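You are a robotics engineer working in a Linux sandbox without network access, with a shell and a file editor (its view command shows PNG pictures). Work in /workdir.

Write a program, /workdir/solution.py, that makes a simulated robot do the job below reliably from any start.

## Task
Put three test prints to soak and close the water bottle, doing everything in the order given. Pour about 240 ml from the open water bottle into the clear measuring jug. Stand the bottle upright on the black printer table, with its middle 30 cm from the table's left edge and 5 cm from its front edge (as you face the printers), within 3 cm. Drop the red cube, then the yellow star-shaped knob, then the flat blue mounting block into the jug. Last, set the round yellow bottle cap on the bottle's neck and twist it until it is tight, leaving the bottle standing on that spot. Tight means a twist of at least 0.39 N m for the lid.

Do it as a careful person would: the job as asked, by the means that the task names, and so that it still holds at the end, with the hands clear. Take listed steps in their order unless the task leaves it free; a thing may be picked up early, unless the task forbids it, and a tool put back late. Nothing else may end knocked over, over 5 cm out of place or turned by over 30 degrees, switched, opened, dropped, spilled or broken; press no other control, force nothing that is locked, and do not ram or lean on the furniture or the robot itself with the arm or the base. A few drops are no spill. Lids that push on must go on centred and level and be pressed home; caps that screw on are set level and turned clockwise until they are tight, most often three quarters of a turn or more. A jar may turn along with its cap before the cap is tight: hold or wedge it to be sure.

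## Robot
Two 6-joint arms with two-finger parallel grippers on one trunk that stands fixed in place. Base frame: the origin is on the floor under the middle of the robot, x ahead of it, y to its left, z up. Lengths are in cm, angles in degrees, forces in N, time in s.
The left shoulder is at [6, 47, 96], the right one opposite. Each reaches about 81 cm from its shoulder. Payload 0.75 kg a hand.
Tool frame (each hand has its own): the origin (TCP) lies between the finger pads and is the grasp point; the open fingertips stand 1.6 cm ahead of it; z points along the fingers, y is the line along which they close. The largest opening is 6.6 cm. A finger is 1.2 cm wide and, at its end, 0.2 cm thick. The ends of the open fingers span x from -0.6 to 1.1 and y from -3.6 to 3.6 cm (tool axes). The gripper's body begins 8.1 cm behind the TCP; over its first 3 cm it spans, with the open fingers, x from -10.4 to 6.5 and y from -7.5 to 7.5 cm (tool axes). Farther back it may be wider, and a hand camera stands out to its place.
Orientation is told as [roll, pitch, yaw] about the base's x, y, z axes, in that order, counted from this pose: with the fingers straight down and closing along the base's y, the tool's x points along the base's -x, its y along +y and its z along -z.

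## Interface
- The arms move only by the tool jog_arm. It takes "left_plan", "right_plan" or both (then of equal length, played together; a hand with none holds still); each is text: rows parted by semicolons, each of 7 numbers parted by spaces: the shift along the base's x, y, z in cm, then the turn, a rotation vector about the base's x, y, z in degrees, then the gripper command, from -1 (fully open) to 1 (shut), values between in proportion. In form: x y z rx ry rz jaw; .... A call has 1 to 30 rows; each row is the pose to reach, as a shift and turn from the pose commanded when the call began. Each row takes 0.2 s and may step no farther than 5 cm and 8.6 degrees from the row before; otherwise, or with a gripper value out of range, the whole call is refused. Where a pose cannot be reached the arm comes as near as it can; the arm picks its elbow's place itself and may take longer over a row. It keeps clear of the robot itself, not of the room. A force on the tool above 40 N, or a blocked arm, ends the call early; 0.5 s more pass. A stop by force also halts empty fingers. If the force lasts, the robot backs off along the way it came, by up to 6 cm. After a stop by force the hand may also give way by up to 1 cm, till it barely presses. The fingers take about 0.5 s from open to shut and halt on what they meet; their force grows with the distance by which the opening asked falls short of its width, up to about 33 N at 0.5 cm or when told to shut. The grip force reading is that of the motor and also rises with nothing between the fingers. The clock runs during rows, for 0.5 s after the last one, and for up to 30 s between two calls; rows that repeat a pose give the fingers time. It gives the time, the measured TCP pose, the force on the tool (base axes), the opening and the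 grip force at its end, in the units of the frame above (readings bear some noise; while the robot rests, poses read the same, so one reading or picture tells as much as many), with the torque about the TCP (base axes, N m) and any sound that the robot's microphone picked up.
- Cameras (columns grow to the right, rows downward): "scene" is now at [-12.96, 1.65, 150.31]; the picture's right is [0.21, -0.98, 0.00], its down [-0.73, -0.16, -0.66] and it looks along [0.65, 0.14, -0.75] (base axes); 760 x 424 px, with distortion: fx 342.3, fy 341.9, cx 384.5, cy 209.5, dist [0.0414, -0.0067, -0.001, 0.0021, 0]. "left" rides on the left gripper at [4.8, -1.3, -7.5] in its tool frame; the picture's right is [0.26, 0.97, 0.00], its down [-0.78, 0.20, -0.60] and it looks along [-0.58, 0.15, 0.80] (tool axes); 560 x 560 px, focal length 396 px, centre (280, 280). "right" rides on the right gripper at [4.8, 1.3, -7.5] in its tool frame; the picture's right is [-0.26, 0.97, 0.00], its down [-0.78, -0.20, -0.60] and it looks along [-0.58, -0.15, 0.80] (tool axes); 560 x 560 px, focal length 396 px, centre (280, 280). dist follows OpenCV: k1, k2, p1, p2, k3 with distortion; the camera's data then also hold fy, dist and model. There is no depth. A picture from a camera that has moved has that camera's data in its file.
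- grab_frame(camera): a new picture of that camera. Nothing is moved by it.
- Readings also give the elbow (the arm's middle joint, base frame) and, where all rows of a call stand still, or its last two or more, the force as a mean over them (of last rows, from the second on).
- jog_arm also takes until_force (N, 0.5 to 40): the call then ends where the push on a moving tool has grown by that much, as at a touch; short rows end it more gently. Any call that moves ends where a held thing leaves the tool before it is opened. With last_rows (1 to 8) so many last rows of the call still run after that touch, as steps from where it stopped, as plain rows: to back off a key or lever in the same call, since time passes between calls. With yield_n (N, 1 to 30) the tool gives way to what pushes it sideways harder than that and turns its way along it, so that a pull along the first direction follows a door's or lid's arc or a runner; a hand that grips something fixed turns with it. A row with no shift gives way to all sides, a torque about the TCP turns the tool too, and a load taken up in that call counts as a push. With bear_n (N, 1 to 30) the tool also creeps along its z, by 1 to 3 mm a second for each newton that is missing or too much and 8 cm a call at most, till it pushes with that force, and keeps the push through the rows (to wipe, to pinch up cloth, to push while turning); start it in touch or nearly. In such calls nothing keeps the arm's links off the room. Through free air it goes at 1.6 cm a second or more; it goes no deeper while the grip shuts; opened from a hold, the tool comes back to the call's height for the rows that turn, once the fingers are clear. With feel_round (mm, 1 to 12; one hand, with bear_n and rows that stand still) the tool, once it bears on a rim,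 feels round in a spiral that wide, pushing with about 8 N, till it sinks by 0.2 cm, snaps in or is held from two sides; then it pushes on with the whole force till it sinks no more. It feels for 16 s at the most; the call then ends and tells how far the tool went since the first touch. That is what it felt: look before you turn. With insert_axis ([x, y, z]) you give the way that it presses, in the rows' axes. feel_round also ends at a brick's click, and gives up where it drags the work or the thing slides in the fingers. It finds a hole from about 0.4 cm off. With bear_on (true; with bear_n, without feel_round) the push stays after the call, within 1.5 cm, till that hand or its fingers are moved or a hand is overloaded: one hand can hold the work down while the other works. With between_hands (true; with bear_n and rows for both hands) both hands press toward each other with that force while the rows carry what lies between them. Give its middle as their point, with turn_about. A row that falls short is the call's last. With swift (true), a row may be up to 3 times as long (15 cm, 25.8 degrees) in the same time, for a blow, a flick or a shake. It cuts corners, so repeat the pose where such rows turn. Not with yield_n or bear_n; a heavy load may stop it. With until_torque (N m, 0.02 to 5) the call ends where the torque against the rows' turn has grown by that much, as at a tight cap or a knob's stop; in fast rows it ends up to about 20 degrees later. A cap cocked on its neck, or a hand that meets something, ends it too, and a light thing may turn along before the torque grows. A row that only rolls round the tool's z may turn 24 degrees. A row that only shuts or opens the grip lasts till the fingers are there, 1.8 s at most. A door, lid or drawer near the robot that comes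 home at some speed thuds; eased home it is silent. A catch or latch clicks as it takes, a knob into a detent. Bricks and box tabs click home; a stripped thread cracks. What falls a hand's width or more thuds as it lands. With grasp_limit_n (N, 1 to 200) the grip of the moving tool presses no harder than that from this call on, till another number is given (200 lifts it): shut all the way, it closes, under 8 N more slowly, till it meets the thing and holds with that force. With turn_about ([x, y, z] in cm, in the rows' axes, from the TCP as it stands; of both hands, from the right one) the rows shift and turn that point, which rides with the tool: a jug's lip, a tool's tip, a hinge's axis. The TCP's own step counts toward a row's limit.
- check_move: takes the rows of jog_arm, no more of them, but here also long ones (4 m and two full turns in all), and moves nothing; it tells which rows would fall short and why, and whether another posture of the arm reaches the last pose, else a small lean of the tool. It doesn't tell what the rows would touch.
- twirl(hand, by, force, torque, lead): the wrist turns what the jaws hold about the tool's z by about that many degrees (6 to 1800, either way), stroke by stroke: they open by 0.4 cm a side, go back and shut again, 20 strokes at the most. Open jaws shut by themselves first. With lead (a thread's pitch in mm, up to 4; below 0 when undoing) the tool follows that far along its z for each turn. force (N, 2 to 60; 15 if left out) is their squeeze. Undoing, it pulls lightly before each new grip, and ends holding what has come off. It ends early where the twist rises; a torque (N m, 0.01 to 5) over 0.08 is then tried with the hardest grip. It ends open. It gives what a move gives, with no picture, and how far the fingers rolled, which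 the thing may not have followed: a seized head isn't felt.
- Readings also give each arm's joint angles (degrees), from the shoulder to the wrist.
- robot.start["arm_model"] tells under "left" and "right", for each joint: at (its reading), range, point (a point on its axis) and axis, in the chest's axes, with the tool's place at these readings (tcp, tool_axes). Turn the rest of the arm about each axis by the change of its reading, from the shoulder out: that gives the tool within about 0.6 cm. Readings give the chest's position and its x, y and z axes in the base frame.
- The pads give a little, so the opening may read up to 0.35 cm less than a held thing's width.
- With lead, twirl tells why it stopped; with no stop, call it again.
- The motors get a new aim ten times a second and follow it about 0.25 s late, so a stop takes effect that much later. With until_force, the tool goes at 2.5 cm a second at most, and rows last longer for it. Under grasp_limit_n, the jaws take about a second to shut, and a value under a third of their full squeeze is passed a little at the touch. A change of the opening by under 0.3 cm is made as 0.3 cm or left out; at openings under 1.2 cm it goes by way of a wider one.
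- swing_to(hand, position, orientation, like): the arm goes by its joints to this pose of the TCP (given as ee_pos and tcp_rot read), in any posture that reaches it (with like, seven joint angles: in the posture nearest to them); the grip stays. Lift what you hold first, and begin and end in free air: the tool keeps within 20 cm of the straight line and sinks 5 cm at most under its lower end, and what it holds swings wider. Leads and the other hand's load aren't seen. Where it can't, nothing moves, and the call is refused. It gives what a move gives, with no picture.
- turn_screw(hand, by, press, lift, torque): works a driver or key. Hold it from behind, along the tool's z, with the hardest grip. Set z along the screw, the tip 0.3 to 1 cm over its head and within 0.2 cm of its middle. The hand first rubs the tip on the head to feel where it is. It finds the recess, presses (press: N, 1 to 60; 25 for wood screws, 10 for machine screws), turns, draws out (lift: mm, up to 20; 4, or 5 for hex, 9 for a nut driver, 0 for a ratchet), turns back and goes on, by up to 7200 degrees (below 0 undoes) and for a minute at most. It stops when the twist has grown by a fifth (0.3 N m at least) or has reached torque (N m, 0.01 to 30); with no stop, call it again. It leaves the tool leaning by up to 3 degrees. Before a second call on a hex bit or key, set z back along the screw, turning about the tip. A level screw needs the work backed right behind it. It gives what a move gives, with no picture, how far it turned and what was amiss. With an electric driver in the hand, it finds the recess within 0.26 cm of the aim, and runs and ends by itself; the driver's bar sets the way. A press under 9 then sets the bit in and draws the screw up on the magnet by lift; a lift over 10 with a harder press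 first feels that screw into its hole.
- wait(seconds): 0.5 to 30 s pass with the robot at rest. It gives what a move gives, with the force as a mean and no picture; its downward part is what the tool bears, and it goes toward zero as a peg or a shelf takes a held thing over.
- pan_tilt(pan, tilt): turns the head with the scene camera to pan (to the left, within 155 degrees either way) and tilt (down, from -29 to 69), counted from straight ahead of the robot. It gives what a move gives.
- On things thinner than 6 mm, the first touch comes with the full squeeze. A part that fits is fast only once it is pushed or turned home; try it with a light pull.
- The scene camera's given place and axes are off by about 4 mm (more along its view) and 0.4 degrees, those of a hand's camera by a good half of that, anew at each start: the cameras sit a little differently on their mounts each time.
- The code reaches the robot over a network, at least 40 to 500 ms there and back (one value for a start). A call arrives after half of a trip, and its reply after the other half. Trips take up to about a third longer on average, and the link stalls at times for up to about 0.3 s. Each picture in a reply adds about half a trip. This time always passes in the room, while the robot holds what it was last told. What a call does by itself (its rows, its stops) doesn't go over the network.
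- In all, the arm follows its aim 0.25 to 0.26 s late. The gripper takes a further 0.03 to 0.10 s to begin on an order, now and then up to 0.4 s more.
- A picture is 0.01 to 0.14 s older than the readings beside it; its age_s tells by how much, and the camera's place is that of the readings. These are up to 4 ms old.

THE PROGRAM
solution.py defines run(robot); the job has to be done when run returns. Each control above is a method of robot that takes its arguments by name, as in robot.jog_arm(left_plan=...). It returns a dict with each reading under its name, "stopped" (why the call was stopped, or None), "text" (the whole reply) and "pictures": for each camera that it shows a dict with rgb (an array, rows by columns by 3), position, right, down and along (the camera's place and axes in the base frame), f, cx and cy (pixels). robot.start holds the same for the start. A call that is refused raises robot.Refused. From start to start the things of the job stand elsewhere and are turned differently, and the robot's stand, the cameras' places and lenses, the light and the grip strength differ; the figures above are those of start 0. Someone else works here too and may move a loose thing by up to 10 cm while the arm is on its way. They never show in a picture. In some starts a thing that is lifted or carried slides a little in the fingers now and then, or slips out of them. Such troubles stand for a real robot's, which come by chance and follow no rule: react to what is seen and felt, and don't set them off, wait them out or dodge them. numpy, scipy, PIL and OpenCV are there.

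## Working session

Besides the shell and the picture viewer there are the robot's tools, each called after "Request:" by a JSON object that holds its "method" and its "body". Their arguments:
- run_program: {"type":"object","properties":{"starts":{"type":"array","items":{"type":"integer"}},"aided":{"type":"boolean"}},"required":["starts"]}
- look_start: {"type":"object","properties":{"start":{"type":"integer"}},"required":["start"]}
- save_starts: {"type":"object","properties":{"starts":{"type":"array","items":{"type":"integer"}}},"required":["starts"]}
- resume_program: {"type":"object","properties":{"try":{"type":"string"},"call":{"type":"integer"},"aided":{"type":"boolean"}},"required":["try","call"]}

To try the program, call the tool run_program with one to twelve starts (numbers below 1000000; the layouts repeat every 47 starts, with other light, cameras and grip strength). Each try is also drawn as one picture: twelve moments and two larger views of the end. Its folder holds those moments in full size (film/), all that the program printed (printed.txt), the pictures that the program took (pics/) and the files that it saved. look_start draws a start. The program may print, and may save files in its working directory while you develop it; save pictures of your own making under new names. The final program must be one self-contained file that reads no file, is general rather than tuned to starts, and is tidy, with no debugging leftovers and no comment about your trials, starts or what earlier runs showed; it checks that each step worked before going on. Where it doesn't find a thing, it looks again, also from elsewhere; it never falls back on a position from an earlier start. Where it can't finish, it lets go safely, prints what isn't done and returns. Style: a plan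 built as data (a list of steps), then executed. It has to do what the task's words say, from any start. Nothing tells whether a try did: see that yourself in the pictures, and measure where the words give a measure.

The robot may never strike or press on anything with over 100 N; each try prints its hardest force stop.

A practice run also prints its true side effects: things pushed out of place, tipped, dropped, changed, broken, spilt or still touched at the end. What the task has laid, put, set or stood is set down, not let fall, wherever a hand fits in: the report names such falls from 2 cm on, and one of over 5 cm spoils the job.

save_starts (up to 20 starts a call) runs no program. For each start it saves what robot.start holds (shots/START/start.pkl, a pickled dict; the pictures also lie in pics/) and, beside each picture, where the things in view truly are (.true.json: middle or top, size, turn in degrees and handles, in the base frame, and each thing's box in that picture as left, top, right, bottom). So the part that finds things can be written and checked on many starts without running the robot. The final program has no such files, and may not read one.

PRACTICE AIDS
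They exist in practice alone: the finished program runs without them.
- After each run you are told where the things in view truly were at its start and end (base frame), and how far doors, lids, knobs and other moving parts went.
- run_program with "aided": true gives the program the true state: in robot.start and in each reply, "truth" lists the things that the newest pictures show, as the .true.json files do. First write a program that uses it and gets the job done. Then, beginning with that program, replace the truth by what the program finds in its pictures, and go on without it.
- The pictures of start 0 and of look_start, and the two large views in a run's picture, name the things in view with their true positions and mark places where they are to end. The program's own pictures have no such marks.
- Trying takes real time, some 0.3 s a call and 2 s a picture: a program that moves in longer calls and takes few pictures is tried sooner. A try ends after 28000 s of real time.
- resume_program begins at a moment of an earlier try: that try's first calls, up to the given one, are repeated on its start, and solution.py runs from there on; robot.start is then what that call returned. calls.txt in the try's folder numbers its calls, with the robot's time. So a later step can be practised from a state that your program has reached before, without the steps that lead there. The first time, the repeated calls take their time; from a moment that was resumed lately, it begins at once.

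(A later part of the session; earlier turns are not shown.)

```bash
cd /workdir; cat src/c_arm.py src/d_room.py
```

```text
# ---------------------------------------------------------------- the arms

MAX_OPENING = 6.6
NO_LOAD = np.zeros((0, 4))
STRAIGHT_WRIST = 14.0
STRAIGHT_ELBOW = 155.0
FRICTION_BAND = np.array([0.25, 1.8, 0.65, 0.5, 0.6, 0.4])
# How far off an arm may be: six joints, the camera's place and axes, the base's place and lean.
ERROR_SPREAD = np.array([1.0, 0.7, 0.7, 3.0, 3.0, 3.0] + [0.2] * 3 + [0.2] * 3 + [0.6, 0.3, 0.1, 0.25, 0.25])
SCENE_SPREAD = np.array([0.5] * 3 + [0.4] * 3)


def finger_outline(side, opening):
    """Corners of one finger in the tool frame."""
    return np.array([[x, side * (opening / 2 + y), z] for z, xs, ys in (
        (1.6, (-0.6, 0.6), (0, 0.3)), (-4.0, (-1.6, 2.0), (0, 3.0)), (-6.0, (-2.0, 2.4), (0, 4.0)))
        for x in xs for y in ys])


class Arm:
    """One arm with its hand camera. Joint angles and poses are the true ones unless called read."""

    def __init__(self, robot, name):
        self.robot, self.name = robot, name
        self.chain = self.nominal = Kinematics(robot.start, name)
        self.errors = np.zeros(len(ERROR_SPREAD))
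        self.mount, self.window, self.load = None, None, NO_LOAD
        self.jaw, self.sense = -1.0, np.zeros(6)
        self.note(robot.start)
        self.command = self.read.copy()

    def note(self, reply):
        """Takes over the readings of a reply."""
        name = self.name
        axes = Rotation.from_euler("xyz", reply[name + "_tcp_rot"], degrees=True).as_matrix() @ TOOL_DOWN
        rough = np.array(reply[name + "_joint angles"])[Kinematics.JOINTS]
        self.read = self.nominal.refine(np.array(reply[name + "_ee_pos"]), axes, rough)
        self.opening, self.time = reply[name + "_width"], reply["time_s"]
        self.force, self.torque = np.array(reply[name + "_contact_force"]), np.array(reply[name + "_wrist_torque"])
        return reply

    @property
    def joints(self):
        return self.read + self.errors[:6]

    @property
    def pose(self):
        return self.chain.forward(self.joints)

    def learn_mount(self, start):
        model, view = start["arm_model"][self.name], View(self.name, start["pictures"][self.name])
        axes = Rotation.from_matrix(np.array(model["tool_axes"]).T).as_matrix()
        self.mount = axes.T @ (view.place - start[self.name + "_ee_pos"]), axes.T @ view.axes
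        self.window = view
        view.place, view.axes = self.mount
        for side in (-1, 1):
            view.cover(finger_outline(side, MAX_OPENING), 12)

    def camera_pose(self, read, errors):
        tcp, axes = self.nominal.displaced(errors[12:15], errors[15:]).forward(read + errors[:6])
        return tcp + axes @ (self.mount[0] + errors[6:9]), axes @ turn(errors[9:12]) @ self.mount[1]

    def correct(self, errors):
        self.errors, self.chain = errors, self.nominal.displaced(errors[12:15], errors[15:])

    def view_of(self, picture):
        view = View(self.name, picture, opening=self.opening)
        axes = view.axes @ self.mount[1].T
        tcp = view.place - axes @ self.mount[0]
        view.joints = self.nominal.refine(tcp, axes, self.read)
        for side in (-1, 1):
            view.cover(tcp + finger_outline(side, self.opening) @ axes.T, 12)
        view.place, view.axes = self.camera_pose(view.joints, self.errors)
        return view

    def look(self):
        return self.view_of(self.robot.grab_frame(camera=self.name)["pictures"][self.name])

    def look_at_fingers(self):
        """A view whose camera is placed in the tool frame."""
        view = self.look()
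        view.place, view.axes = self.mount[0] + self.errors[6:9], turn(self.errors[9:12]) @ self.mount[1]
        return view

    def rest(self, seconds=0.5):
        return self.note(self.robot.wait(seconds=seconds))

    def jog(self, commands, **options):
        """Plays these commanded joint angles as rows, in as few calls as it takes."""
        commands = np.vstack([self.command, commands])
        parts = np.ceil(self.row_cost(commands, 4.6, 8.2) + 1e-9).astype(int)
        commands = np.vstack([np.linspace(a, b, n + 1)[1:] for a, b, n in zip(commands, commands[1:], parts)])
        while True:
            tcp, axes = self.nominal.forward(self.command)
            count = min(30, np.searchsorted(np.cumsum(self.row_cost(np.vstack([self.command, commands]), 99, 170)), 1))
            places, turns = self.nominal.forward(commands[:count])
            rows = np.c_[places - tcp, turn_vector(turns @ axes.T), np.full(count, self.jaw)]
            plan = ";".join(" ".join(f"{value:.3f}" for value in row) for row in rows)
            reply = self.note(self.robot.jog_arm(**{self.name + "_plan": plan}, **options))
            self.command, commands = commands[count - 1], commands[count:]
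            if np.abs(self.command - self.read).max() > 10 and not reply["stopped"]:
                reply["stopped"] = "the arm fell short"
            if reply["stopped"]:
                self.command, self.sense = self.read.copy(), np.zeros(6)
            if reply["stopped"] or not len(commands):
                return reply["stopped"]

    def row_cost(self, path, speed, spin):
        """How many rows each step of a path takes at speed cm and spin degrees a row."""
        tcp, axes = self.chain.forward(path)
        return np.maximum(norm(np.diff(tcp, axis=0)) / speed, norm(turn_vector(axes[1:] @ axes[:-1].mT)) / spin)

    def swing(self, joints):
        """Goes to a posture by the joints, which also takes the wrist through its straight position."""
        command = self.compensated([joints])[0]
        tcp, axes = self.nominal.forward(command)
        angles = Rotation.from_matrix(axes @ TOOL_DOWN.T).as_euler("xyz", degrees=True)
        reply = self.note(self.robot.swing_to(hand=self.name, position=tcp.tolist(), orientation=angles.tolist(),
                                              like=np.insert(command, 2, 0).tolist()))
        self.command = self.read.copy() if reply["stopped"] else command
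        return reply["stopped"]

    def compensated(self, path):
        """Commands that make the joints follow a path in spite of their sag and friction."""
        lead, at, commands = np.clip(self.command - self.read, -5, 5), self.joints, []
        for joints in path:
            moves = np.abs(joints - at) > 0.1
            sense = np.where(moves, np.sign(joints - at), self.sense)
            lead = lead + (sense - self.sense) * FRICTION_BAND / 2
            self.sense, at = sense, np.where(moves, joints, at)
            commands.append(joints - self.errors[:6] + lead)
        return np.clip(commands, *self.chain.limits.T)

    def paced(self, path, speed, spin):
        """The path at one posture a row, easing in and out, at most speed cm and spin degrees a row."""
        path = np.vstack([self.joints, path])
        cost = np.maximum(self.row_cost(path, speed, spin), np.abs(np.diff(path, axis=0)).max(1) / 9)
        along = np.r_[0, np.cumsum(cost + 1e-6)]
        count = int(np.ceil(along[-1] + min(along[-1], 2)))
        pace = np.minimum(1, (np.minimum(np.arange(count), np.arange(count)[::-1]) + 1) / 3)
        return np.array([np.interp(np.cumsum(pace) / pace.sum() * along[-1], along, q) for q in path.T]).T

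    def follow(self, path, speed=3.0, spin=6.0, **options):
        """Moves through a dense list of postures. Returns why the move was stopped, or None."""
        straight = np.flatnonzero(np.abs(np.array(path)[:-1, 4]) < STRAIGHT_WRIST)
        if len(straight):
            first = straight[0]
            last = first + np.count_nonzero(straight - np.arange(len(straight)) == first)
            return ((first and self.follow(path[:first], speed, spin)) or self.swing(path[last])
                    or (self.follow(path[last + 1:], speed, spin, **options) if last + 1 < len(path) else None))
        return self.jog(self.compensated(self.paced(path, speed, spin)), **options)

    def settle(self, joints, within=0.15, tries=4):
        """Nudges the arm until the TCP is this near to where the posture puts it."""
        tcp, axes = self.chain.forward(joints)
        for _ in range(tries):
            place, turned = self.pose
            if norm(place - tcp) < within and norm(turn_vector(turned @ axes.T)) < 5 * within:
                break
            self.follow([joints], 1.0, 3.0)
            self.rest()
        return norm(self.pose[0] - tcp)

    def grip(self, opening, force=None):
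        self.jaw = 1 - 2 * opening / MAX_OPENING
        return self.jog([self.command] * 4, **({"grasp_limit_n": force} if force else {}))

    def line(self, tcp, axes, start=None):
        """Postures along the straight way to a pose; None where the joints cannot go that way."""
        start = self.joints if start is None else start
        place, turned = self.chain.forward(start)
        spin = turn_vector(axes @ turned.T)
        share = np.linspace(0, 1, int(max(norm(tcp - place) / 0.7, norm(spin) / 2)) + 2)[1:, None]
        return self.track(place + share * (tcp - place), turn(share * spin) @ turned, start)

    def track(self, places, turns, start):
        """Postures for a dense list of poses that begins near a posture; None if there are none."""
        path = self.chain.inverse(places, turns, np.sign(start[4]))
        steps = np.abs(np.diff(np.vstack([start, path]), axis=0))
        return path if self.workable(path).all() and steps.max() < 15 else None

    def allowed(self, joints, margin=5.0):
        low, high = self.chain.limits.T
        return ((joints > low + margin) & (joints < high - margin)).all(-1)

    def workable(self, joints, margin=5.0):
        return (self.allowed(joints, margin) & (np.abs(joints[..., 4]) > STRAIGHT_WRIST + margin / 2)
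                & (joints[..., 2] < STRAIGHT_ELBOW - margin))

    @property
    def bent(self):
        return np.sign(self.joints[4])

    def reach(self, tcp, axes, speed=2.0, spin=5.0, within=None, **options):
        """Moves the tool along a straight line. Returns why it was stopped, or None."""
        path = self.line(tcp, axes)
        if path is None:
            raise Trouble(f"the {self.name} arm cannot go straight to {np.round(tcp)}")
        stopped = self.follow(path, speed, spin, **options)
        if within and not stopped:
            self.rest()
            self.settle(path[-1], within)
        return stopped

    def roll(self, angle, spin):
        """Turns the last joint alone, by spin degrees a row."""
        step = np.array([0, 0, 0, 0, 0, self.chain.side * angle])
        self.sense[5] = np.sign(step[5])
        return self.jog(self.command + np.linspace(0, 1, int(abs(angle) / spin) + 2)[1:, None] * step)


def between(first, last, step):
    """Postures evenly spaced between two, the last one included."""
    return np.linspace(first, last, int(np.abs(last - first).max() / step) + 2)[1:]


def calibrate(arms, views):
    """Finds the errors of the arms and cameras. Returns points of the table top."""
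    size = len(ERROR_SPREAD)
    share = {"left": slice(0, size), "right": slice(size, 2 * size), "scene": slice(2 * size, None)}

    def model_pose(view, errors):
        own = errors[share[view.name]]
        if view.name == "scene":
            place, axes = view.told
            return place + axes @ own[:3], axes @ turn(own[3:])
        return arms[view.name].camera_pose(view.joints, own)

    errors, points, support = adjust_bundle(views, model_pose, np.r_[ERROR_SPREAD, ERROR_SPREAD, SCENE_SPREAD])
    for name in HANDS:
        arms[name].correct(errors[share[name]])
    return errors, points, support
# ---------------------------------------------------------------- keeping clear

def hand_balls(opening):
    """Balls (x, y, z, radius) in the tool frame that enclose the hand; the fingers' come first."""
    half = opening / 2
    fingers = [(x, side * (half + y), z, r) for side in (-1, 1) for x, y, z, r in (
        (-0.35, 0.15, 1.3, 0.3), (0.35, 0.15, 1.3, 0.3), (-0.4, 0.35, 0.3, 0.45), (0.4, 0.35, 0.3, 0.45),
        (-0.5, 0.7, -1.0, 0.7), (0.6, 0.7, -1.0, 0.7), (-0.6, 1.1, -2.6, 1.1), (0.8, 1.1, -2.6, 1.1),
        (-0.6, 1.6, -4.6, 1.6), (1.0, 1.6, -4.6, 1.6), (0.0, 2.0, -6.8, 2.3))]
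    rail = [(x, y, -9.6, 1.9) for x in (-1.6, 1.6) for y in (-5.8, -3, 0, 3, 5.8)]
    rest = [(4.8, -1.3, -8.5, 2.0), (4.8, 1.3, -8.5, 2.0), (-8.2, 0, -11.5, 3.3), (-4, 0, -13, 2.5),
            (0, 0, -13.5, 3.8), (0, 0, -17, 3.5), (0, 0, -20, 3.5)]
    return np.array(fingers + rail + rest)


FINGER_BALLS = 22


def arm_balls(arm, joints, opening):
    """Centres and radii of balls that enclose an arm, for one posture or many."""
    elbow, wrist, _, tcp, axes = arm.chain.links(joints)
    hand = np.vstack([hand_balls(opening), arm.load])
    share = np.linspace(0, 1, 6)[:-1, None]
    centres = [tcp[..., None, :] + hand[:, :3] @ axes.mT, elbow[..., None, :] + share * (wrist - elbow)[..., None, :]]
    return np.concatenate(centres, -2), np.r_[hand[:, 3], np.full(len(share), 4.0)]


class Box:
    def __init__(self, low, high, origin=np.zeros(3), heading=0.0):
        low, high = np.array(low, float), np.array(high, float)
        self.axes, self.half = about(2, heading), (high - low) / 2
        self.middle = origin + self.axes @ (high + low) / 2

    def distance(self, points):
        beyond = np.abs((points - self.middle) @ self.axes) - self.half
        return norm(np.maximum(beyond, 0)) + np.minimum(beyond.max(-1), 0)


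class Round:
    """An upright body of revolution; its profile lists (height, radius) from the foot up."""

    def __init__(self, foot, profile, hollow=False):
        self.foot, self.profile, self.hollow = foot, np.array(profile, float), hollow

    def distance(self, points):
        height = points[..., 2] - self.foot[2]
        aside = norm(points[..., :2] - self.foot[:2]) - np.interp(height, *self.profile.T)
        aside, above = np.abs(aside) if self.hollow else aside, height - self.profile[-1, 0]
        return np.where(above > 0, np.hypot(above, np.maximum(aside, 0)), np.maximum(aside, above))


class Balls:
    def __init__(self, centres, radii):
        self.centres, self.radii = centres, radii

    def distance(self, points):
        squares = (points ** 2).sum(-1)[..., None] + (self.centres ** 2).sum(-1) - 2 * points @ self.centres.T
        return (np.sqrt(np.maximum(squares, 0)) - self.radii).min(-1)


def clearance(arm, joints, obstacles, opening, skip=0):
    """Least distance from the arm to the obstacles, leaving out its first balls."""
    centres, radii = arm_balls(arm, joints, opening)
    return np.min([(thing.distance(centres[..., skip:, :]) - radii[skip:]).min(-1) for thing in obstacles], 0)


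def free_way(arm, goal, obstacles, margin=2.0):
    """Postures from the present one to the goal that keep clear of the obstacles; two random trees find detours."""
    ends, chance = np.array([arm.joints, goal]), np.random.default_rng(0)
    room_at_ends = clearance(arm, ends, obstacles, arm.opening) - 0.2

    def clear(first, last):
        path = between(first, last, 1.0)
        needed = np.minimum(margin, (room_at_ends + 0.04 * np.abs(path[:, None] - ends).max(-1)).min(1))
        return (path[:, 2] < max(STRAIGHT_ELBOW, ends[:, 2].max() + 1)).all() and all(
            (clearance(arm, path[::step], obstacles, arm.opening) > needed[::step]).all() for step in (8, 1))

    def nearest(tree, joints):
        return tree[norm((np.array([branch[-1] for branch in tree]) - joints) * [3, 3, 2, 1, 1, 0.5]).argmin()]

    stops, trees = list(ends) if clear(*ends) else None, ([[ends[0]]], [[ends[1]]])
    for count in range(0 if stops else 4000):
        grown, other = trees[count % 2], trees[1 - count % 2]
        aim = ends[0] + chance.uniform() * (ends[1] - ends[0]) + chance.normal(size=6) * min(15 + count / 20, 50)
        branch = nearest(grown, aim - [0, 10, 10, 0, 0, 0])
        step = np.clip(aim - [0, 10, 10, 0, 0, 0], *(arm.chain.limits + [6, -6]).T) - branch[-1]
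        stop = branch[-1] + step * min(1, chance.uniform(5, 40) / np.abs(step).max())
        if clear(branch[-1], stop):
            grown.append(branch + [stop])
            if clear(stop, nearest(other, stop)[-1]):
                stops = (grown[-1] + nearest(other, stop)[::-1])[::1 - 2 * (count % 2)]
                break
    if not stops:
        raise Trouble(f"no free way for the {arm.name} arm")
    path, at = [], 0
    while at < len(stops) - 1:
        last = next(i for i in range(len(stops) - 1, at, -1) if i == at + 1 or clear(stops[at], stops[i]))
        path, at = path + list(between(stops[at], stops[last], 2.0)), last


BOTTLE_PROFILE = [(0, 3.2), (13.5, 3.2), (19, 1.4), (19.4, 1.65), (21.3, 1.65)]
JUG_HEIGHT = 14.5


def bodies(name, foot, heading):
    """The obstacles that a thing makes."""
    if name == "bottle":
        return [Round(foot, BOTTLE_PROFILE)]
    if name == "jug":
        return [Round(foot, [(0, 4.95), (JUG_HEIGHT + 0.1, 5.95)], hollow=True),
                Box((5.5, -0.9, 3), (10.3, 0.9, 13.6), foot, heading), Box((-7.2, -1.5, 11.5), (-5.6, 1.5, 14.6), foot, heading)]
    if name == "cube":
        return [Box((-1.5, -1.5, 0), (1.5, 1.5, 3), foot, heading)]
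    if name == "mount":
        return [Box((-2.5, -2, 0), (2.5, 2, 1.2), foot, heading), Round(foot, [(0, 0.9), (2.7, 0.9)])]
    if name == "knob":
        return [Round(foot, [(0, 2.4), (1.3, 2.4), (1.4, 0.9), (2.6, 0.9)])]
    return [Round(foot, [(0, 1.6), (1.3, 1.6)])]


class Room:
    """The furniture around the table's front left corner, and where each thing was last seen."""

    FURNITURE = [((21, -33.5, 0), (70, -6, 9.6)), ((17.5, -24, 0), (22, -12, 7)),     # small printer: bed, belt knob
                 ((24, -48, 0), (70, -33, 8)), ((36, -200, 0), (70, 2, 70)),          # its display; both gantries
                 ((0, -200, 0), (70, -57.5, 9.6)), ((27, -70, 0), (70, -52, 40)),     # large printer: bed, upright
                 ((14, 14, -76), (80, 90, 2)), ((22, 22, 0), (80, 90, 30))]           # cart with the spool dryer
    PLATFORM = Box((-60, -100, 0), (17.5, 100, 83.5))

    def __init__(self, corner, heading):
        self.corner, self.heading, self.things = corner, heading, {}
        self.table = Box((0, -200, -76), (100, 0, 0), corner, heading)
        self.furniture = [self.PLATFORM] + [Box(*box, corner, heading) for box in self.FURNITURE]

    def spot(self, from_front, from_left):
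        return self.corner + np.multiply.outer(from_front, level(self.heading)) + np.multiply.outer(from_left, level(self.heading - 90))

    def obstacles(self, *without):
        return (self.furniture + ([] if "table" in without else [self.table])
                + [body for name, pose in self.things.items() if name not in without for body in bodies(name, *pose)])
```

```bash
cd /workdir; cat src/e_find.py src/f_gauge.py
```

```text
# ---------------------------------------------------------------- finding things

def ramp(values, zero, one):
    return np.clip((values - zero) / (one - zero), 0, 1)


def evidence(view, kind):
    """How much each pixel looks like this kind of surface, from 0 to 1."""
    if kind not in view.maps:
        red, green, blue = np.moveaxis(np.log(cv2.GaussianBlur(view.rgb.astype(np.float32), (0, 0), 0.7) + 6), -1, 0)
        if kind == "red":
            found = ramp(red - green, 0.25, 0.55) * ramp(green - blue, 0.5, 0.3)
        elif kind == "blue":
            found = ramp(blue - red, 0.0, 0.5)
        elif kind == "yellow":
            found = ramp(green - blue, 0.28, 0.65) * ramp(red - green, -0.14, -0.04) * ramp(red - green, 0.6, 0.4)
        elif kind == "pale yellow":
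            found = np.maximum(evidence(view, "yellow"), 0.9 * ramp(np.exp(np.minimum(red, green)), 150, 240))
        elif kind == "label":
            found = np.maximum(ramp(green, 4.8, 5.3), ramp(green - np.maximum(red, blue), 0.15, 0.4) * ramp(green, 4.0, 4.5))
        else:
            disc = cv2.getStructuringElement(cv2.MORPH_ELLIPSE, (9, 9))
            found = ramp(cv2.morphologyEx(green, cv2.MORPH_TOPHAT, disc), 0, 0.25)
        view.maps[kind] = found.astype(np.float32)
    return view.maps[kind]


def rectangle(length, width):
    def radius(angle):
        return 0.5 / np.maximum(np.abs(np.cos(np.radians(angle))) / length, np.abs(np.sin(np.radians(angle))) / width)
    return radius


def star(middle, lobe):
    return lambda angle: middle + lobe * np.cos(np.radians(6 * angle))


def circle(radius):
    return lambda angle: np.full(np.shape(angle), radius)


def spouted(radius, spout):
    return lambda angle: radius + spout / (1 + (wrap(angle - 180) / 19) ** 2) ** 1.5


class Prism:
    """An upright part of a thing between two heights, with one kind of surface."""

    def __init__(self, kind, radius, low, high):
        self.kind, self.radius, self.low, self.high = kind, radius, low, high

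    def probes(self, view, foot, heading, step):
        """Pairs of points just inside and just outside the edge that this view would see."""
        angle = np.arange(0, 360, 7.5)
        inward = np.array([1, 0, -1])[:, None, None] * UP - level(angle + heading)
        edge = (foot + self.radius(angle)[:, None] * level(angle + heading)
                + np.linspace(self.low, self.high, 3)[:, None, None] * UP)
        if self.kind == "line":
            return np.vstack([edge[1], edge[1]]), np.vstack([edge[1] + 0.6 * inward[1], edge[1] - 0.6 * inward[1]])
        inward[..., 2] *= min(1, (self.high - self.low) / (2 * step))
        inner, outer = (edge + step * inward).reshape(-1, 3), (edge - step * inward).reshape(-1, 3)
        sight = (outer - view.place)[:, None]
        nearest = ((foot - view.place)[:2] @ sight[..., :2].mT) / norm(sight[..., :2]) ** 2
        ray = view.place - foot + sight * (nearest + np.linspace(-3, 3, 41) / norm(sight[..., :2]))[..., None]
        rise = (foot[2] + np.linspace(self.low, self.high, 9) - view.place[2]) / (sight[..., 2] + 1e-9)
        ray = np.concatenate([ray, view.place - foot + sight * rise[..., None]], 1)
        hit = (np.abs(ray[..., 2] - (self.low + self.high) / 2) < (self.high - self.low) / 2 + 1e-6) & (
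            norm(ray[..., :2]) < self.radius(heading_of(ray) - heading))
        return inner[~hit.any(1)], outer[~hit.any(1)]

    def contrast(self, view, foot, heading, step, shifts):
        """For each shift of the thing: the contrast across its edge, and how much of the edge is seen."""
        inner, outer = (view.project(points + shifts[:, None]) for points in self.probes(view, foot, heading, step))
        if not inner.size:
            return np.zeros((2, len(shifts)))
        seen, image = view.sees(inner) & view.sees(outer), evidence(view, self.kind)
        return np.array([((view.sample(image, inner) - view.sample(image, outer)) * seen).mean(1), seen.mean(1)])

    def shows_in(self, view, foot):
        rim = foot + self.high * UP + self.radius(0.0) * level(np.arange(0, 360, 30))
        return view.sees(view.project(rim)).any()

    def guesses(self, views, region, height, count):
        """The likeliest places in a region (lowest and highest x, y), by a rough look."""
        cells = np.stack(np.meshgrid(*(np.arange(a, b, 0.25) for a, b in zip(*region)), [height], indexing="ij"), -1)[:, :, 0]
        radii = self.radius(np.arange(360.0))
        away = norm(np.indices((65, 65)).T - 32) * 0.25
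        inside, around = away < radii.min(), np.abs(away - radii.max() - 0.8) < 0.3
        if self.kind == "line":
            inside, around = np.abs(away - radii.min()) < 0.2, np.abs(np.abs(away - radii.min()) - 0.8) < 0.2
        total, seen = 0, 0.2 * len(views)
        for view in views:
            pixels = view.project(cells + UP * (self.low + self.high) / 2)
            visible = view.sees(pixels)
            total, seen = total + view.sample(evidence(view, self.kind), pixels) * visible, seen + visible
        kernel = inside / inside.sum() - around / around.sum()
        score = cv2.filter2D(total / seen, -1, kernel, borderType=cv2.BORDER_CONSTANT)
        peaks = score == ndimage.maximum_filter(score, 9)
        return cells[peaks][np.argsort(-score[peaks])[:count]]


class Outline:
    """The parts by which a thing is known, and the turn after which it looks the same (0: round)."""

    def __init__(self, parts, symmetry=0):
        self.parts, self.symmetry = parts, symmetry

    def fit(self, views, foot, steps=(0.3, 0.15, 0.07)):
        """The place and heading near a guess that fit the pictures best, and how well (0 to 1)."""
        pairs = [(part, view) for part in self.parts for view in views if part.shows_in(view, foot)]
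        headings = np.arange(0, max(self.symmetry, 1), 15.0)
        heading, quality = 0.0, 0.0
        for step in steps if pairs else ():
            shifts = step * np.stack(np.meshgrid(np.arange(-3, 4), np.arange(-3, 4), [0]), -1).reshape(-1, 3)
            total, seen = np.sum([[part.contrast(view, foot, h, step, shifts) for h in headings]
                                  for part, view in pairs], 0).swapaxes(0, 1)
            score = total / np.maximum(seen, len(self.parts) * (0.5 + 0.2 * len(views)))
            weight = np.maximum(score - score.max() + 0.03 * abs(score.max()) + 1e-9, 0)
            best = headings[score.max(1).argmax()]
            heading = best + weight.sum(1) @ wrap(headings - best, self.symmetry or 360) / weight.sum()
            foot, quality = foot + weight.sum(0) @ shifts / weight.sum(), max(quality, score.max())
            headings = heading + (np.arange(-2, 3) * 15 * step if self.symmetry else np.zeros(1))
        return foot, heading, quality

    def search(self, views, region, height):
        rough = [self.fit(views, foot, (0.3,)) for foot in self.parts[0].guesses(views, region, height, 4)]
        return self.fit(views, max(rough, key=lambda found: found[2])[0])


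OUTLINES = {
    "bottle": Outline([Prism("yellow", circle(1.6), 19.55, 19.9), Prism("label", circle(3.25), 5.5, 11.05)]),
    "jug": Outline([Prism("line", spouted(5.85, 1.18), 14.47, 14.47)], 360),
    "cube": Outline([Prism("red", rectangle(3, 3), 0, 3)], 90),
    "knob": Outline([Prism("pale yellow", star(2.18, 0.27), 0.1, 1.2)], 60),
    "mount": Outline([Prism("blue", rectangle(5, 4.05), 0.05, 1.2)], 180),
    "cap": Outline([Prism("pale yellow", circle(1.63), 0, 1.15)]),
}


def tableness(views, points):
    """High where points lie on the bare table top, which is light and looks alike from all sides."""
    shades = []
    for view in views:
        pixels = view.project(points)
        shades.append(np.ma.array(np.log(view.sample(view.rgb, pixels)[..., 0] + 6.0), mask=~view.sees(pixels)))
    shades = np.ma.stack(shades)
    return np.ma.median(shades, 0) - shades.std(0)


def find_corner(views, height):
    """The table's front left corner and its heading."""
    def edge(origin, inward, offsets, span):
        points = origin + offsets[:, None, None] * level(inward) + span[:, None] * level(inward + 90)
        fading = np.exp(-np.arange(20) / 5)
        profile = np.ma.median(tableness(views, points), 1)
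        steps = np.convolve(profile.filled(profile.max()), np.r_[fading[::-1], -fading] / fading.sum(), "valid")
        return steps.max(), origin + offsets[steps.argmax() + 20] * level(inward), inward

    fronts = [edge(np.array([0, -9, height]), heading, np.arange(17, 46, 0.1), np.arange(-19, 19, 0.5))
              for heading in range(-6, 7, 2)]
    front, middle, heading = max(fronts, key=lambda found: found[0] - 0.02 * abs(found[2]))
    side, corner, _ = edge(middle, heading - 90, np.arange(-46, -12, 0.1), np.arange(1, 22, 0.25))
    if min(front, side) < 0.15:
        raise Trouble("the table's edges are not seen")
    return corner, float(heading)
# ---------------------------------------------------------------- measuring

# What the bottle can hold (ml) at a tilt (degrees).
TILTS = np.arange(70, 104, 2)
KEPT = np.array([474, 463, 448, 428, 401, 364, 321, 275, 228, 182, 136, 94, 57, 28, 13, 5, 0])


def jug_bore(height):
    return 4.74 + 0.07 * height


def water_in_jug(empty, view, foot):
    """Millilitres in the jug: the picture differs from the empty one up to the far edge of the water."""
    heights = np.arange(-0.6, 6, 0.025)
    wall = level(heading_of(foot - view.place) + np.arange(-60, 61, 1.5))
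    wall = foot + jug_bore(heights)[:, None, None] * wall + heights[:, None, None] * UP
    before, after = (v.sample(np.log(cv2.GaussianBlur(v.rgb.astype(np.float32), (0, 0), 0.8) + 10), v.project(wall))
                     for v in (empty, view))
    after -= np.median((after - before)[heights > 4.5], (0, 1))
    change = np.maximum(after - ndimage.maximum_filter(before, (9, 3, 1)), ndimage.minimum_filter(before, (9, 3, 1)) - after)
    change = ramp(change.max(-1), 0.02, 0.08)[:, view.sees(view.project(wall)).all(0)]
    fading = np.exp(-np.arange(30) / 20)
    steps = np.convolve(change.mean(1), np.r_[-fading[::-1], fading] / fading.sum(), "valid")
    if not steps.max() > 0.2:
        return 0.0
    depth = max(heights[steps.argmax() + 30] - 0.4, 0)
    return np.pi * jug_bore(0.35 + depth / 2) ** 2 * depth


class HeldBottle:
    """Follows the bottle's place in the fingers by the print on its label. Poses are in the tool frame."""

    def __init__(self, arm, foot):
        tcp, axes = arm.pose
        self.foot, self.upward = self.first = axes.T @ (foot - tcp) * [1, 0, 1], axes.T @ UP
        self.picture = arm.look_at_fingers()

    @property
    def mouth(self):
        return self.foot + BOTTLE_PROFILE[-1][0] * self.upward

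    def balls(self):
        heights = np.array([1.6, 4, 6.5, 9, 11.5, 13.5, 15.5, 17.5, 19.3, 20.4])
        return np.c_[self.foot + heights[:, None] * self.upward, np.interp(heights, *np.array(BOTTLE_PROFILE).T) + 0.1]

    def tilt(self, axes):
        return np.degrees(np.arccos((axes @ self.upward)[2]))

    def upright(self, heading):
        """Tool axes with which the bottle stands upright."""
        ahead = unit(UP - self.upward[2] * self.upward)
        return about(2, heading) @ np.array([ahead, np.cross(self.upward, ahead), self.upward])

    def update(self, view):
        """Returns whether the label was recognised."""
        sift = cv2.SIFT_create(1500, contrastThreshold=0.02)
        (old, old_marks), (new, new_marks) = (sift.detectAndCompute(v.grey, None) for v in (self.picture, view))
        if min(len(old), len(new)) < 10:
            return False
        pairs = [a for a, b in cv2.BFMatcher().knnMatch(old_marks, new_marks, 2) if a.distance < 0.8 * b.distance]
        pixels = np.array([old[a.queryIdx].pt + new[a.trainIdx].pt for a in pairs]).reshape(-1, 4)
        if len(pixels) < 10:
            return False
        foot, upward = self.first
        rays, start = self.picture.rays(pixels[:, :2]), self.picture.place - foot
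        across, offset = np.cross(rays, upward), np.cross(start, upward)
        nearest = -(across @ offset) / norm(across) ** 2
        inside = 3.2 ** 2 - norm(offset + nearest[:, None] * across) ** 2
        points = start + rays * (nearest - np.sqrt(np.maximum(inside, 0)) / norm(across))[:, None]
        on_label = (inside > 1) & (np.abs(points @ upward - 8.3) < 2.7)
        points, seen = points[on_label] + foot, pixels[on_label, 2:]

        def miss(change):
            return view.project(points @ turn(change[3:]).T + change[:3]) - seen

        change = np.zeros(6)
        for scale in (30, 10, 3, 1.5):
            change = least_squares(lambda c: np.r_[miss(c).ravel(), c / [0.5, 0.1, 0.5, 5, 5, 2]], change,
                                   loss="cauchy", f_scale=scale).x
        if np.count_nonzero(norm(miss(change)) < 3) < 8:
            return False
        self.foot, self.upward = turn(change[3:]) @ foot + change[:3], turn(change[3:]) @ upward
        self.change = change, np.count_nonzero(norm(miss(change)) < 3), len(points)
        return True
```

```bash
cd /workdir; cat src/g_job.py src/h_pour.py src/i_pick.py; echo ------; cat dev.py solution.py lay.py build.sh
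```

```text
# ---------------------------------------------------------------- the job

# Hand poses (x, y, z, heading, dip, roll) from which the table is surveyed, and where the hands wait.
SURVEY = {
    "left": [(40, 28, 106, -100, 40, 140), (40, 2, 106, -60, 60, -150), (28, 24, 108, -70, 30, -120),
             (38, 30, 104, 10, 100, 100), (40, 22, 106, 30, 120, 100), (30, 14, 106, -60, 80, 0),
             (14, 2, 106, 20, 70, 40), (18, 16, 108, 10, 40, 120)],
    "right": [(38, -30, 106, 100, 30, 100), (40, -28, 104, 90, 70, -70), (36, -18, 104, 40, 110, -40),
              (32, 2, 110, 80, 60, 150), (30, -8, 106, 70, 80, 20), (16, -2, 108, -20, 30, -130),
              (18, -24, 106, 20, 40, -120), (24, -30, 104, -20, 60, -120)]}
PARKED = {"left": (20, 36, 112, -30, 80, 0), "right": (20, -36, 112, 30, 80, 0)}
UNSURVEYED = [Box((20, -100, 0), (200, 100, 99)), Box((62, -100, 0), (200, 100, 200)), Box((-50, -100, 0), (20, 100, 90))]


def grid(*choices):
    """All combinations of the choices, one array for each."""
    return [values.ravel() for values in np.meshgrid(*choices, indexing="ij")]


class Workplace:
    """Moving about and looking."""

    def __init__(self, robot):
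        self.robot, self.room = robot, None
        self.arms = {hand: Arm(robot, hand) for hand in HANDS}
        self.left, self.right = self.arms["left"], self.arms["right"]

    def other(self, arm):
        return self.right if arm is self.left else self.left

    def obstacles(self, arm, *without):
        other = self.other(arm)
        return (self.room.obstacles(*without) if self.room else UNSURVEYED) + [Balls(*arm_balls(other, other.joints, other.opening))]

    def go(self, arm, joints):
        arm.follow(free_way(arm, joints, self.obstacles(arm)), 4, 7)

    def go_to_pose(self, arm, pose):
        self.go(arm, arm.chain.inverse(np.array(pose[:3]), tool_axes(*pose[3:]), 1))

    def park(self, arm):
        self.go_to_pose(arm, PARKED[arm.name])

    def best_way(self, arm, places, turns, cost, obstacles, opening=MAX_OPENING, least=0.4, plenty=2.0, bends=(1, -1)):
        """Of many ways (axis 0), each a short list of poses (axis 1), the cheapest that the arm can go.

        Returns its number and its postures, or None."""
        joints = np.concatenate([arm.chain.inverse(places, turns, bent) for bent in bends])
        cost = np.tile(cost, len(bends)) + 3.0 * ~arm.workable(joints, 15).all(1)
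        smooth = np.abs(np.diff(joints, axis=1, prepend=joints[:, :1])).max((1, 2)) < 70
        ways = np.flatnonzero(arm.workable(joints, 7).all(1) & smooth)
        best, lowest = None, np.inf
        for batch in np.array_split(ways[np.argsort(cost[ways])], len(ways) // 40 + 1):
            if not len(batch) or cost[batch[0]] > lowest:
                break
            room = clearance(arm, joints[batch], obstacles, opening).min(1)
            total = np.where(room > least, cost[batch] + 10 * np.maximum(plenty - room, 0), np.inf)
            if total.min() < lowest:
                best, lowest = batch[total.argmin()], total.min()
        return None if best is None else (best % len(places), joints[best])

    def aim_camera(self, arm, points, eyes, cost):
        """Moves the hand's camera to one of these places, so that it sees the points past the fingers."""
        which, roll, raised = grid(np.arange(len(eyes)), np.arange(0, 360, 15), [-20, -12, -4])
        sight = unit(points.mean(0) - eyes[which])
        turns = tool_axes(heading_of(sight), -np.degrees(np.arcsin(sight[:, 2])), roll) @ about(0, raised) @ arm.mount[1].T
        places = eyes[which] - turns @ arm.mount[0]
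        hidden = 1 - arm.window.sees(arm.window.project((points - places[:, None]) @ turns)).mean(1)
        way = self.best_way(arm, places[:, None], turns[:, None], cost[which] + 30 * hidden, self.obstacles(arm), least=1.5, plenty=3)
        if way is None:
            raise Trouble(f"the {arm.name} hand finds no place to look from")
        self.go(arm, way[1][0])
        arm.rest(1.0)

    def survey(self):
        for arm in self.arms.values():
            arm.learn_mount(self.robot.start)
            self.park(arm)
        self.robot.pan_tilt(pan=0, tilt=50)
        views = [View("scene", self.robot.grab_frame(camera="scene")["pictures"]["scene"])]
        for hand, arm in self.arms.items():
            for pose in SURVEY[hand]:
                self.go_to_pose(arm, pose)
                arm.rest()
                views.append(arm.look())
            self.park(arm)
        errors, points, support = calibrate(self.arms, views)
        self.scene = views[0].place, views[0].axes
        self.views = views
        self.room = Room(*find_corner(views, np.median(points[:, 2])))
        region = self.room.spot(0, 58)[:2], self.room.spot(26, 0)[:2]
        for name, outline in OUTLINES.items():
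            self.room.things[name] = outline.search(views[1:], region, self.room.corner[2])[:2]
# ---------------------------------------------------------------- the bottle

GRIP_HEIGHT = 9.3
CARRY_HEIGHT = 16.5


def around(foot, radius, heights):
    """Points on rings around an upright axis."""
    heading, height = grid(np.arange(0, 360, 30), heights)
    return foot + radius * level(heading) + height[:, None] * UP


class Pouring(Workplace):
    def bottle_ways(self, foot, heading, dip):
        """Poses by which a hand comes up to the bottle's shoulder and slides down around its body."""
        steps = np.array([(-7, 17.5), (0.5, 17), (0.5, 13), (0.5, GRIP_HEIGHT)])
        places = foot + steps[:, :1] * level(heading)[..., None, :] + steps[:, 1:] * UP
        return places, np.repeat(tool_axes(heading, dip)[..., None, :, :], len(steps), -3)

    def grasp_bottle(self, arm, natural, bends):
        heading, dip = grid(natural + np.arange(-80, 81, 5), [8, 14])
        foot = self.room.things["bottle"][0]
        places, turns = self.bottle_ways(foot, heading, dip)
        way, joints = self.best_way(arm, places, turns, dip / 4 + np.abs(heading - natural) / 15,
                                    self.obstacles(arm, "bottle"), bends=bends)
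        self.go(arm, joints[0])
        arm.rest()
        seen, _, quality = OUTLINES["bottle"].fit([arm.look()], foot)
        across = level(heading[way] + 90)
        shift = across * (across @ (seen - foot))
        print("bottle", heading[way], dip[way], seen - foot, quality)
        arm.reach(places[way, 1] + shift, turns[way, 1], within=0.15)
        arm.reach(places[way, 3] + shift, turns[way, 3], 1.0)
        arm.grip(0, 25)
        return foot + shift

    def take_bottle(self):
        arm = self.right
        self.bottle = HeldBottle(arm, self.grasp_bottle(arm, 20, (-1,)))
        del self.room.things["bottle"]
        tcp, axes = arm.pose
        arm.reach(tcp + CARRY_HEIGHT * UP, axes, 1.5)
        self.check_bottle(arm)

    def check_bottle(self, arm):
        ok = self.bottle.update(arm.look_at_fingers())
        print("held", ok, self.bottle.change, arm.opening)
        arm.load = self.bottle.balls()

    def pouring_poses(self, heading, height, tilts):
        """Poses that tip the bottle to the hand's left until its mouth is over the jug."""
        turns = self.bottle.upright(heading)[..., None, :, :] @ about(2, -np.append(tilts, 88))
        mouth = self.room.things["jug"][0] + np.multiply.outer(height, UP) - 0.8 * level(heading + 90)
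        away = 8 * ramp(tilts, 66, 10)[:, None] * UP - 2 * ramp(tilts, 60, 0)[:, None] * level(heading + 90)[..., None, :]
        return (mouth - turns[..., -1, :, :] @ self.bottle.mouth)[..., None, :] + away, turns[..., :-1, :, :]

    def watch_jug(self, arm):
        foot = self.room.things["jug"][0]
        heading, distance, height = grid(np.arange(80, 200, 10), [21, 24], [6.5, 8])
        eyes = foot + distance[:, None] * level(heading) + height[:, None] * UP
        self.aim_camera(arm, around(foot, 5.5, [0, 2, 4, 6, 14.5]), eyes, np.abs(heading - 125) / 15 + height + distance / 3)

    def pour(self, amount):
        arm, watcher, bottle = self.right, self.left, self.bottle
        self.watch_jug(watcher)
        jug = self.room.things["jug"][0]
        heading, height = grid(np.arange(-50, 71, 5), [17.5, 18.3, 19.1, 20])
        places, turns = self.pouring_poses(heading, height, np.array([0, 25, 50, 66, 82, 96]))
        way, _ = self.best_way(arm, places, turns, np.abs(heading - 10) / 15 + 2 * height, self.obstacles(arm),
                               arm.opening, least=0.8, plenty=1.5, bends=(arm.bent,))
        print("pour", heading[way], height[way])
        arm.reach(places[way, 0], turns[way, 0], 1.5, 4)
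        path = arm.track(*self.pouring_poses(heading[way], height[way], np.arange(1, 67)), arm.joints)
        arm.follow(path, 1.5, 4)
        self.check_bottle(arm)
        arm.reach(*(pose[0] for pose in self.pouring_poses(heading[way], height[way], np.array([68]))), 0.5, 1, within=0.4)
        empty, goal, fills = watcher.look(), 80.0, []
        self.seen = [empty]
        for _ in range(8):
            arm.roll(bottle.tilt(arm.pose[1]) - goal, 0.3 if fills else 0.6)
            arm.rest(4)
            self.check_bottle(arm)
            self.seen.append(watcher.look())
            tilt, poured = bottle.tilt(arm.pose[1]), water_in_jug(empty, self.seen[-1], jug)
            kept = np.interp(tilt, TILTS, KEPT)
            if poured > 25:
                fills.append(poured + kept)
            print("tilt", goal, tilt, poured, fills, arm.pose[0] + arm.pose[1] @ bottle.mouth - jug)
            missing = amount - (np.median(fills) - kept if fills else 0)
            if missing < 7:
                break
            goal = min(tilt + 4, np.interp(missing * (0.8 if missing > 45 else 1) - kept, -KEPT, TILTS))
        arm.roll(tilt - 66, 4)
        arm.follow(path[::-1], 1.5, 4)
        arm.rest(3)
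        self.seen.append(watcher.look())
        print("poured", water_in_jug(empty, self.seen[-1], jug))

    def stand_bottle(self, from_front, from_left):
        arm, bottle = self.right, self.bottle
        self.check_bottle(arm)
        spot = self.room.spot(from_front, from_left)
        heading = np.arange(-40, 91, 5)
        turns = bottle.upright(heading)
        steps = np.array([(0, CARRY_HEIGHT), (0, 8), (0, 1.0), (-6, 1.0)])
        places = (spot - turns @ bottle.foot)[:, None] + steps[:, :1] * level(heading)[:, None] + steps[:, 1:] * UP
        arm.load = NO_LOAD
        way, _ = self.best_way(arm, places, np.repeat(turns[:, None], len(steps), 1), np.abs(heading - 20) / 15,
                               self.obstacles(arm), bends=(arm.bent,))
        arm.reach(places[way, 0], turns[way], 1.5, 4)
        arm.reach(places[way, 2], turns[way], 1.5, within=0.3)
        self.check_bottle(arm)
        axes = bottle.upright(heading[way])
        arm.reach(spot - axes @ bottle.foot - 0.5 * UP, axes, 0.3, 1)
        arm.rest()
        tcp, axes = arm.pose
        foot = tcp + axes @ bottle.foot
        print("stood", heading[way], foot - spot, bottle.tilt(axes), arm.force)
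        arm.grip(MAX_OPENING)
        arm.load = NO_LOAD
        self.room.things["bottle"] = np.append(foot[:2], spot[2]), 0.0
        print("released", arm.pose[0] - tcp)
        arm.reach(arm.pose[0] - 6 * level(heading[way]) + UP, axes, 1.0)
# ---------------------------------------------------------------- small things

# Width between the fingers, height of the grip, and closing directions from the thing's own heading.
GRIPS = {"cube": (3.0, 1.7, np.arange(0, 360, 90)), "knob": (4.0, 0.8, np.arange(30, 360, 60)),
         "mount": (4.05, 0.8, np.array([90, 270])), "cap": (3.2, 0.8, np.arange(0, 360, 10))}
TIP_GAP = 0.25


def grip_pose(foot, height, closing, dip):
    """The tool's pose for pinching a thing at a height, with the fingertips just off the table."""
    axes = tool_axes(closing - 90, dip)
    beyond = (height - TIP_GAP - 0.6 * np.abs(np.cos(np.radians(dip)))) / np.sin(np.radians(dip))
    return foot + height * UP - (1.6 - np.minimum(beyond, 1.6))[..., None] * axes[..., 2], axes


class Picking(Pouring):
    def plan_pick(self, arm, name, opening):
        width, height, closings = GRIPS[name]
        foot, heading = self.room.things[name]
        closing, dip = grid(heading + closings, np.arange(35, 146, 5))
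        tcp, axes = grip_pose(foot, height, closing, dip)
        places = np.stack([tcp - 6 * axes[..., 2], tcp - 3 * axes[..., 2], tcp, tcp + 4 * UP], 1)
        obstacles = self.obstacles(arm, name, "table")
        way = self.best_way(arm, places, np.repeat(axes[:, None], 4, 1), np.abs(dip - 90) / 5, obstacles, opening, plenty=1.5)
        return way and (closing[way[0]] - heading, dip[way[0]], way[1])

    def pick(self, arm, name):
        width, height, _ = GRIPS[name]
        opening = min(width + 2.4, MAX_OPENING)
        closing, dip, joints = self.plan_pick(arm, name, opening)
        arm.grip(opening)
        self.go(arm, joints[0])
        arm.rest()
        self.seen = [arm.look()]
        expected, heading = self.room.things[name]
        foot, turned, quality = OUTLINES[name].fit(self.seen, expected)
        print("pick", name, closing, dip, joints[2], foot - expected, turned - heading, quality)
        tcp, axes = grip_pose(foot, height, heading + closing, dip)
        arm.reach(tcp - 1.5 * axes[:, 2], axes, 1.0, within=0.2)
        arm.reach(tcp, axes, 0.5, within=0.15)
        print("at", arm.pose[0] - tcp, arm.force)
        arm.grip(0, 20)
        place, axes = arm.pose
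        self.held = axes.T @ (foot - place) * [1, 0, 1], axes.T @ UP
        self.seen.append(arm.look())
        arm.reach(tcp + 4 * UP, axes, 1.0)
        self.seen.append(arm.look())
        del self.room.things[name]
        print("opening", arm.opening, self.held)
------
from sol import *
import pickle,os,time,sol
np.set_printoptions(precision=2,suppress=True,linewidth=190)
def P(*a):print(*a,file=open('o.txt','a'))
class Rec:
    """records all calls"""
    def __init__(s,robot):s._r=robot;s.start=robot.start;s.Refused=robot.Refused;s.log=[('start',{},robot.start)];s.n=0
    def __getattr__(s,n):
        if n.startswith('_'):raise AttributeError(n)
        def f(**k):
            r=getattr(s._r,n)(**k);s.n+=1;s.log.append((n,k,{a:b for a,b in r.items() if a!='pictures'}))
            if r.get('stopped'):P('STOP',s.n,n,r['stopped'])
            return r
        return f
    def __reduce__(s):return (int,(s.n,))
    def save(s):pickle.dump(s.log,open('log.pkl','wb'))
def keep(job):
    for v in getattr(job,'views',[]):v.maps={};v.features=None
    pickle.dump(job,open(f'state{job.robot.n}.pkl','wb'));P('state',job.robot.n,'t',max(a.time for a in job.arms.values()))
sol.print=P
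def restore(path,robot=None):
    job=pickle.load(open('/workdir/runs/'+path,'rb'))
    if robot is not None:
        R=Rec(robot);R.n=job.robot;job.robot=R
        for a in job.arms.values():a.robot=R
    return job
NAMES={'bottle':'water bottle','jug':'measuring jug','cube':'printed cube','knob':'printed knob','mount':'printed mount','cap':'lid'}
def truth(job,*names):
    r=job.robot.grab_frame(camera='scene')
    for t in r.get('truth',[]):
        if t['name'] in [NAMES[n] for n in names]:P('   truth',{k:v for k,v in t.items() if k not in('box','size','handles')})
import sys
sys.path.insert(0,'/workdir')
from dev import *
def run(robot):
    J=restore('015_start2/state117.pkl',robot);J.__class__=Picking
    J.park(J.left);J.pick(J.right,'cap');truth(J,'cap');V=J.seen;J.park(J.right)
    f=J.grasp_bottle(J.left,-45,(1,-1));P(f,J.left.opening,J.left.joints);truth(J,'bottle');V.append(J.left.look());keep(J)
    pickle.dump(V,open('V.pkl','wb'));J.robot.save()
from dev import *
import json
def layout(s,cls=None):
    T={}
    for c in['scene','left','right']:
        for t in json.load(open(f'/workdir/shots/{s}/pics/000_{c}.true.json'))['things']:T.setdefault(t['name'],t)
    J=restore('015_start2/state55.pkl');J.__class__=cls or sol.Picking
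    J.room=Room(np.array(T['printer table']['top'])-[10,-17,0],0.)
    for n,m in NAMES.items():
        c=np.array(T[m]['centre'],float);c[2]=76
        if n=='jug':c-=1.45*level(T[m]['yaw'])
        J.room.things[n]=c,T[m]['yaw']
    return J
cd /workdir; python3 - <<'P'
import glob
open('sol.py','w').write('\n\n'.join(open(f).read() for f in sorted(glob.glob('src/*.py'))))
P
```

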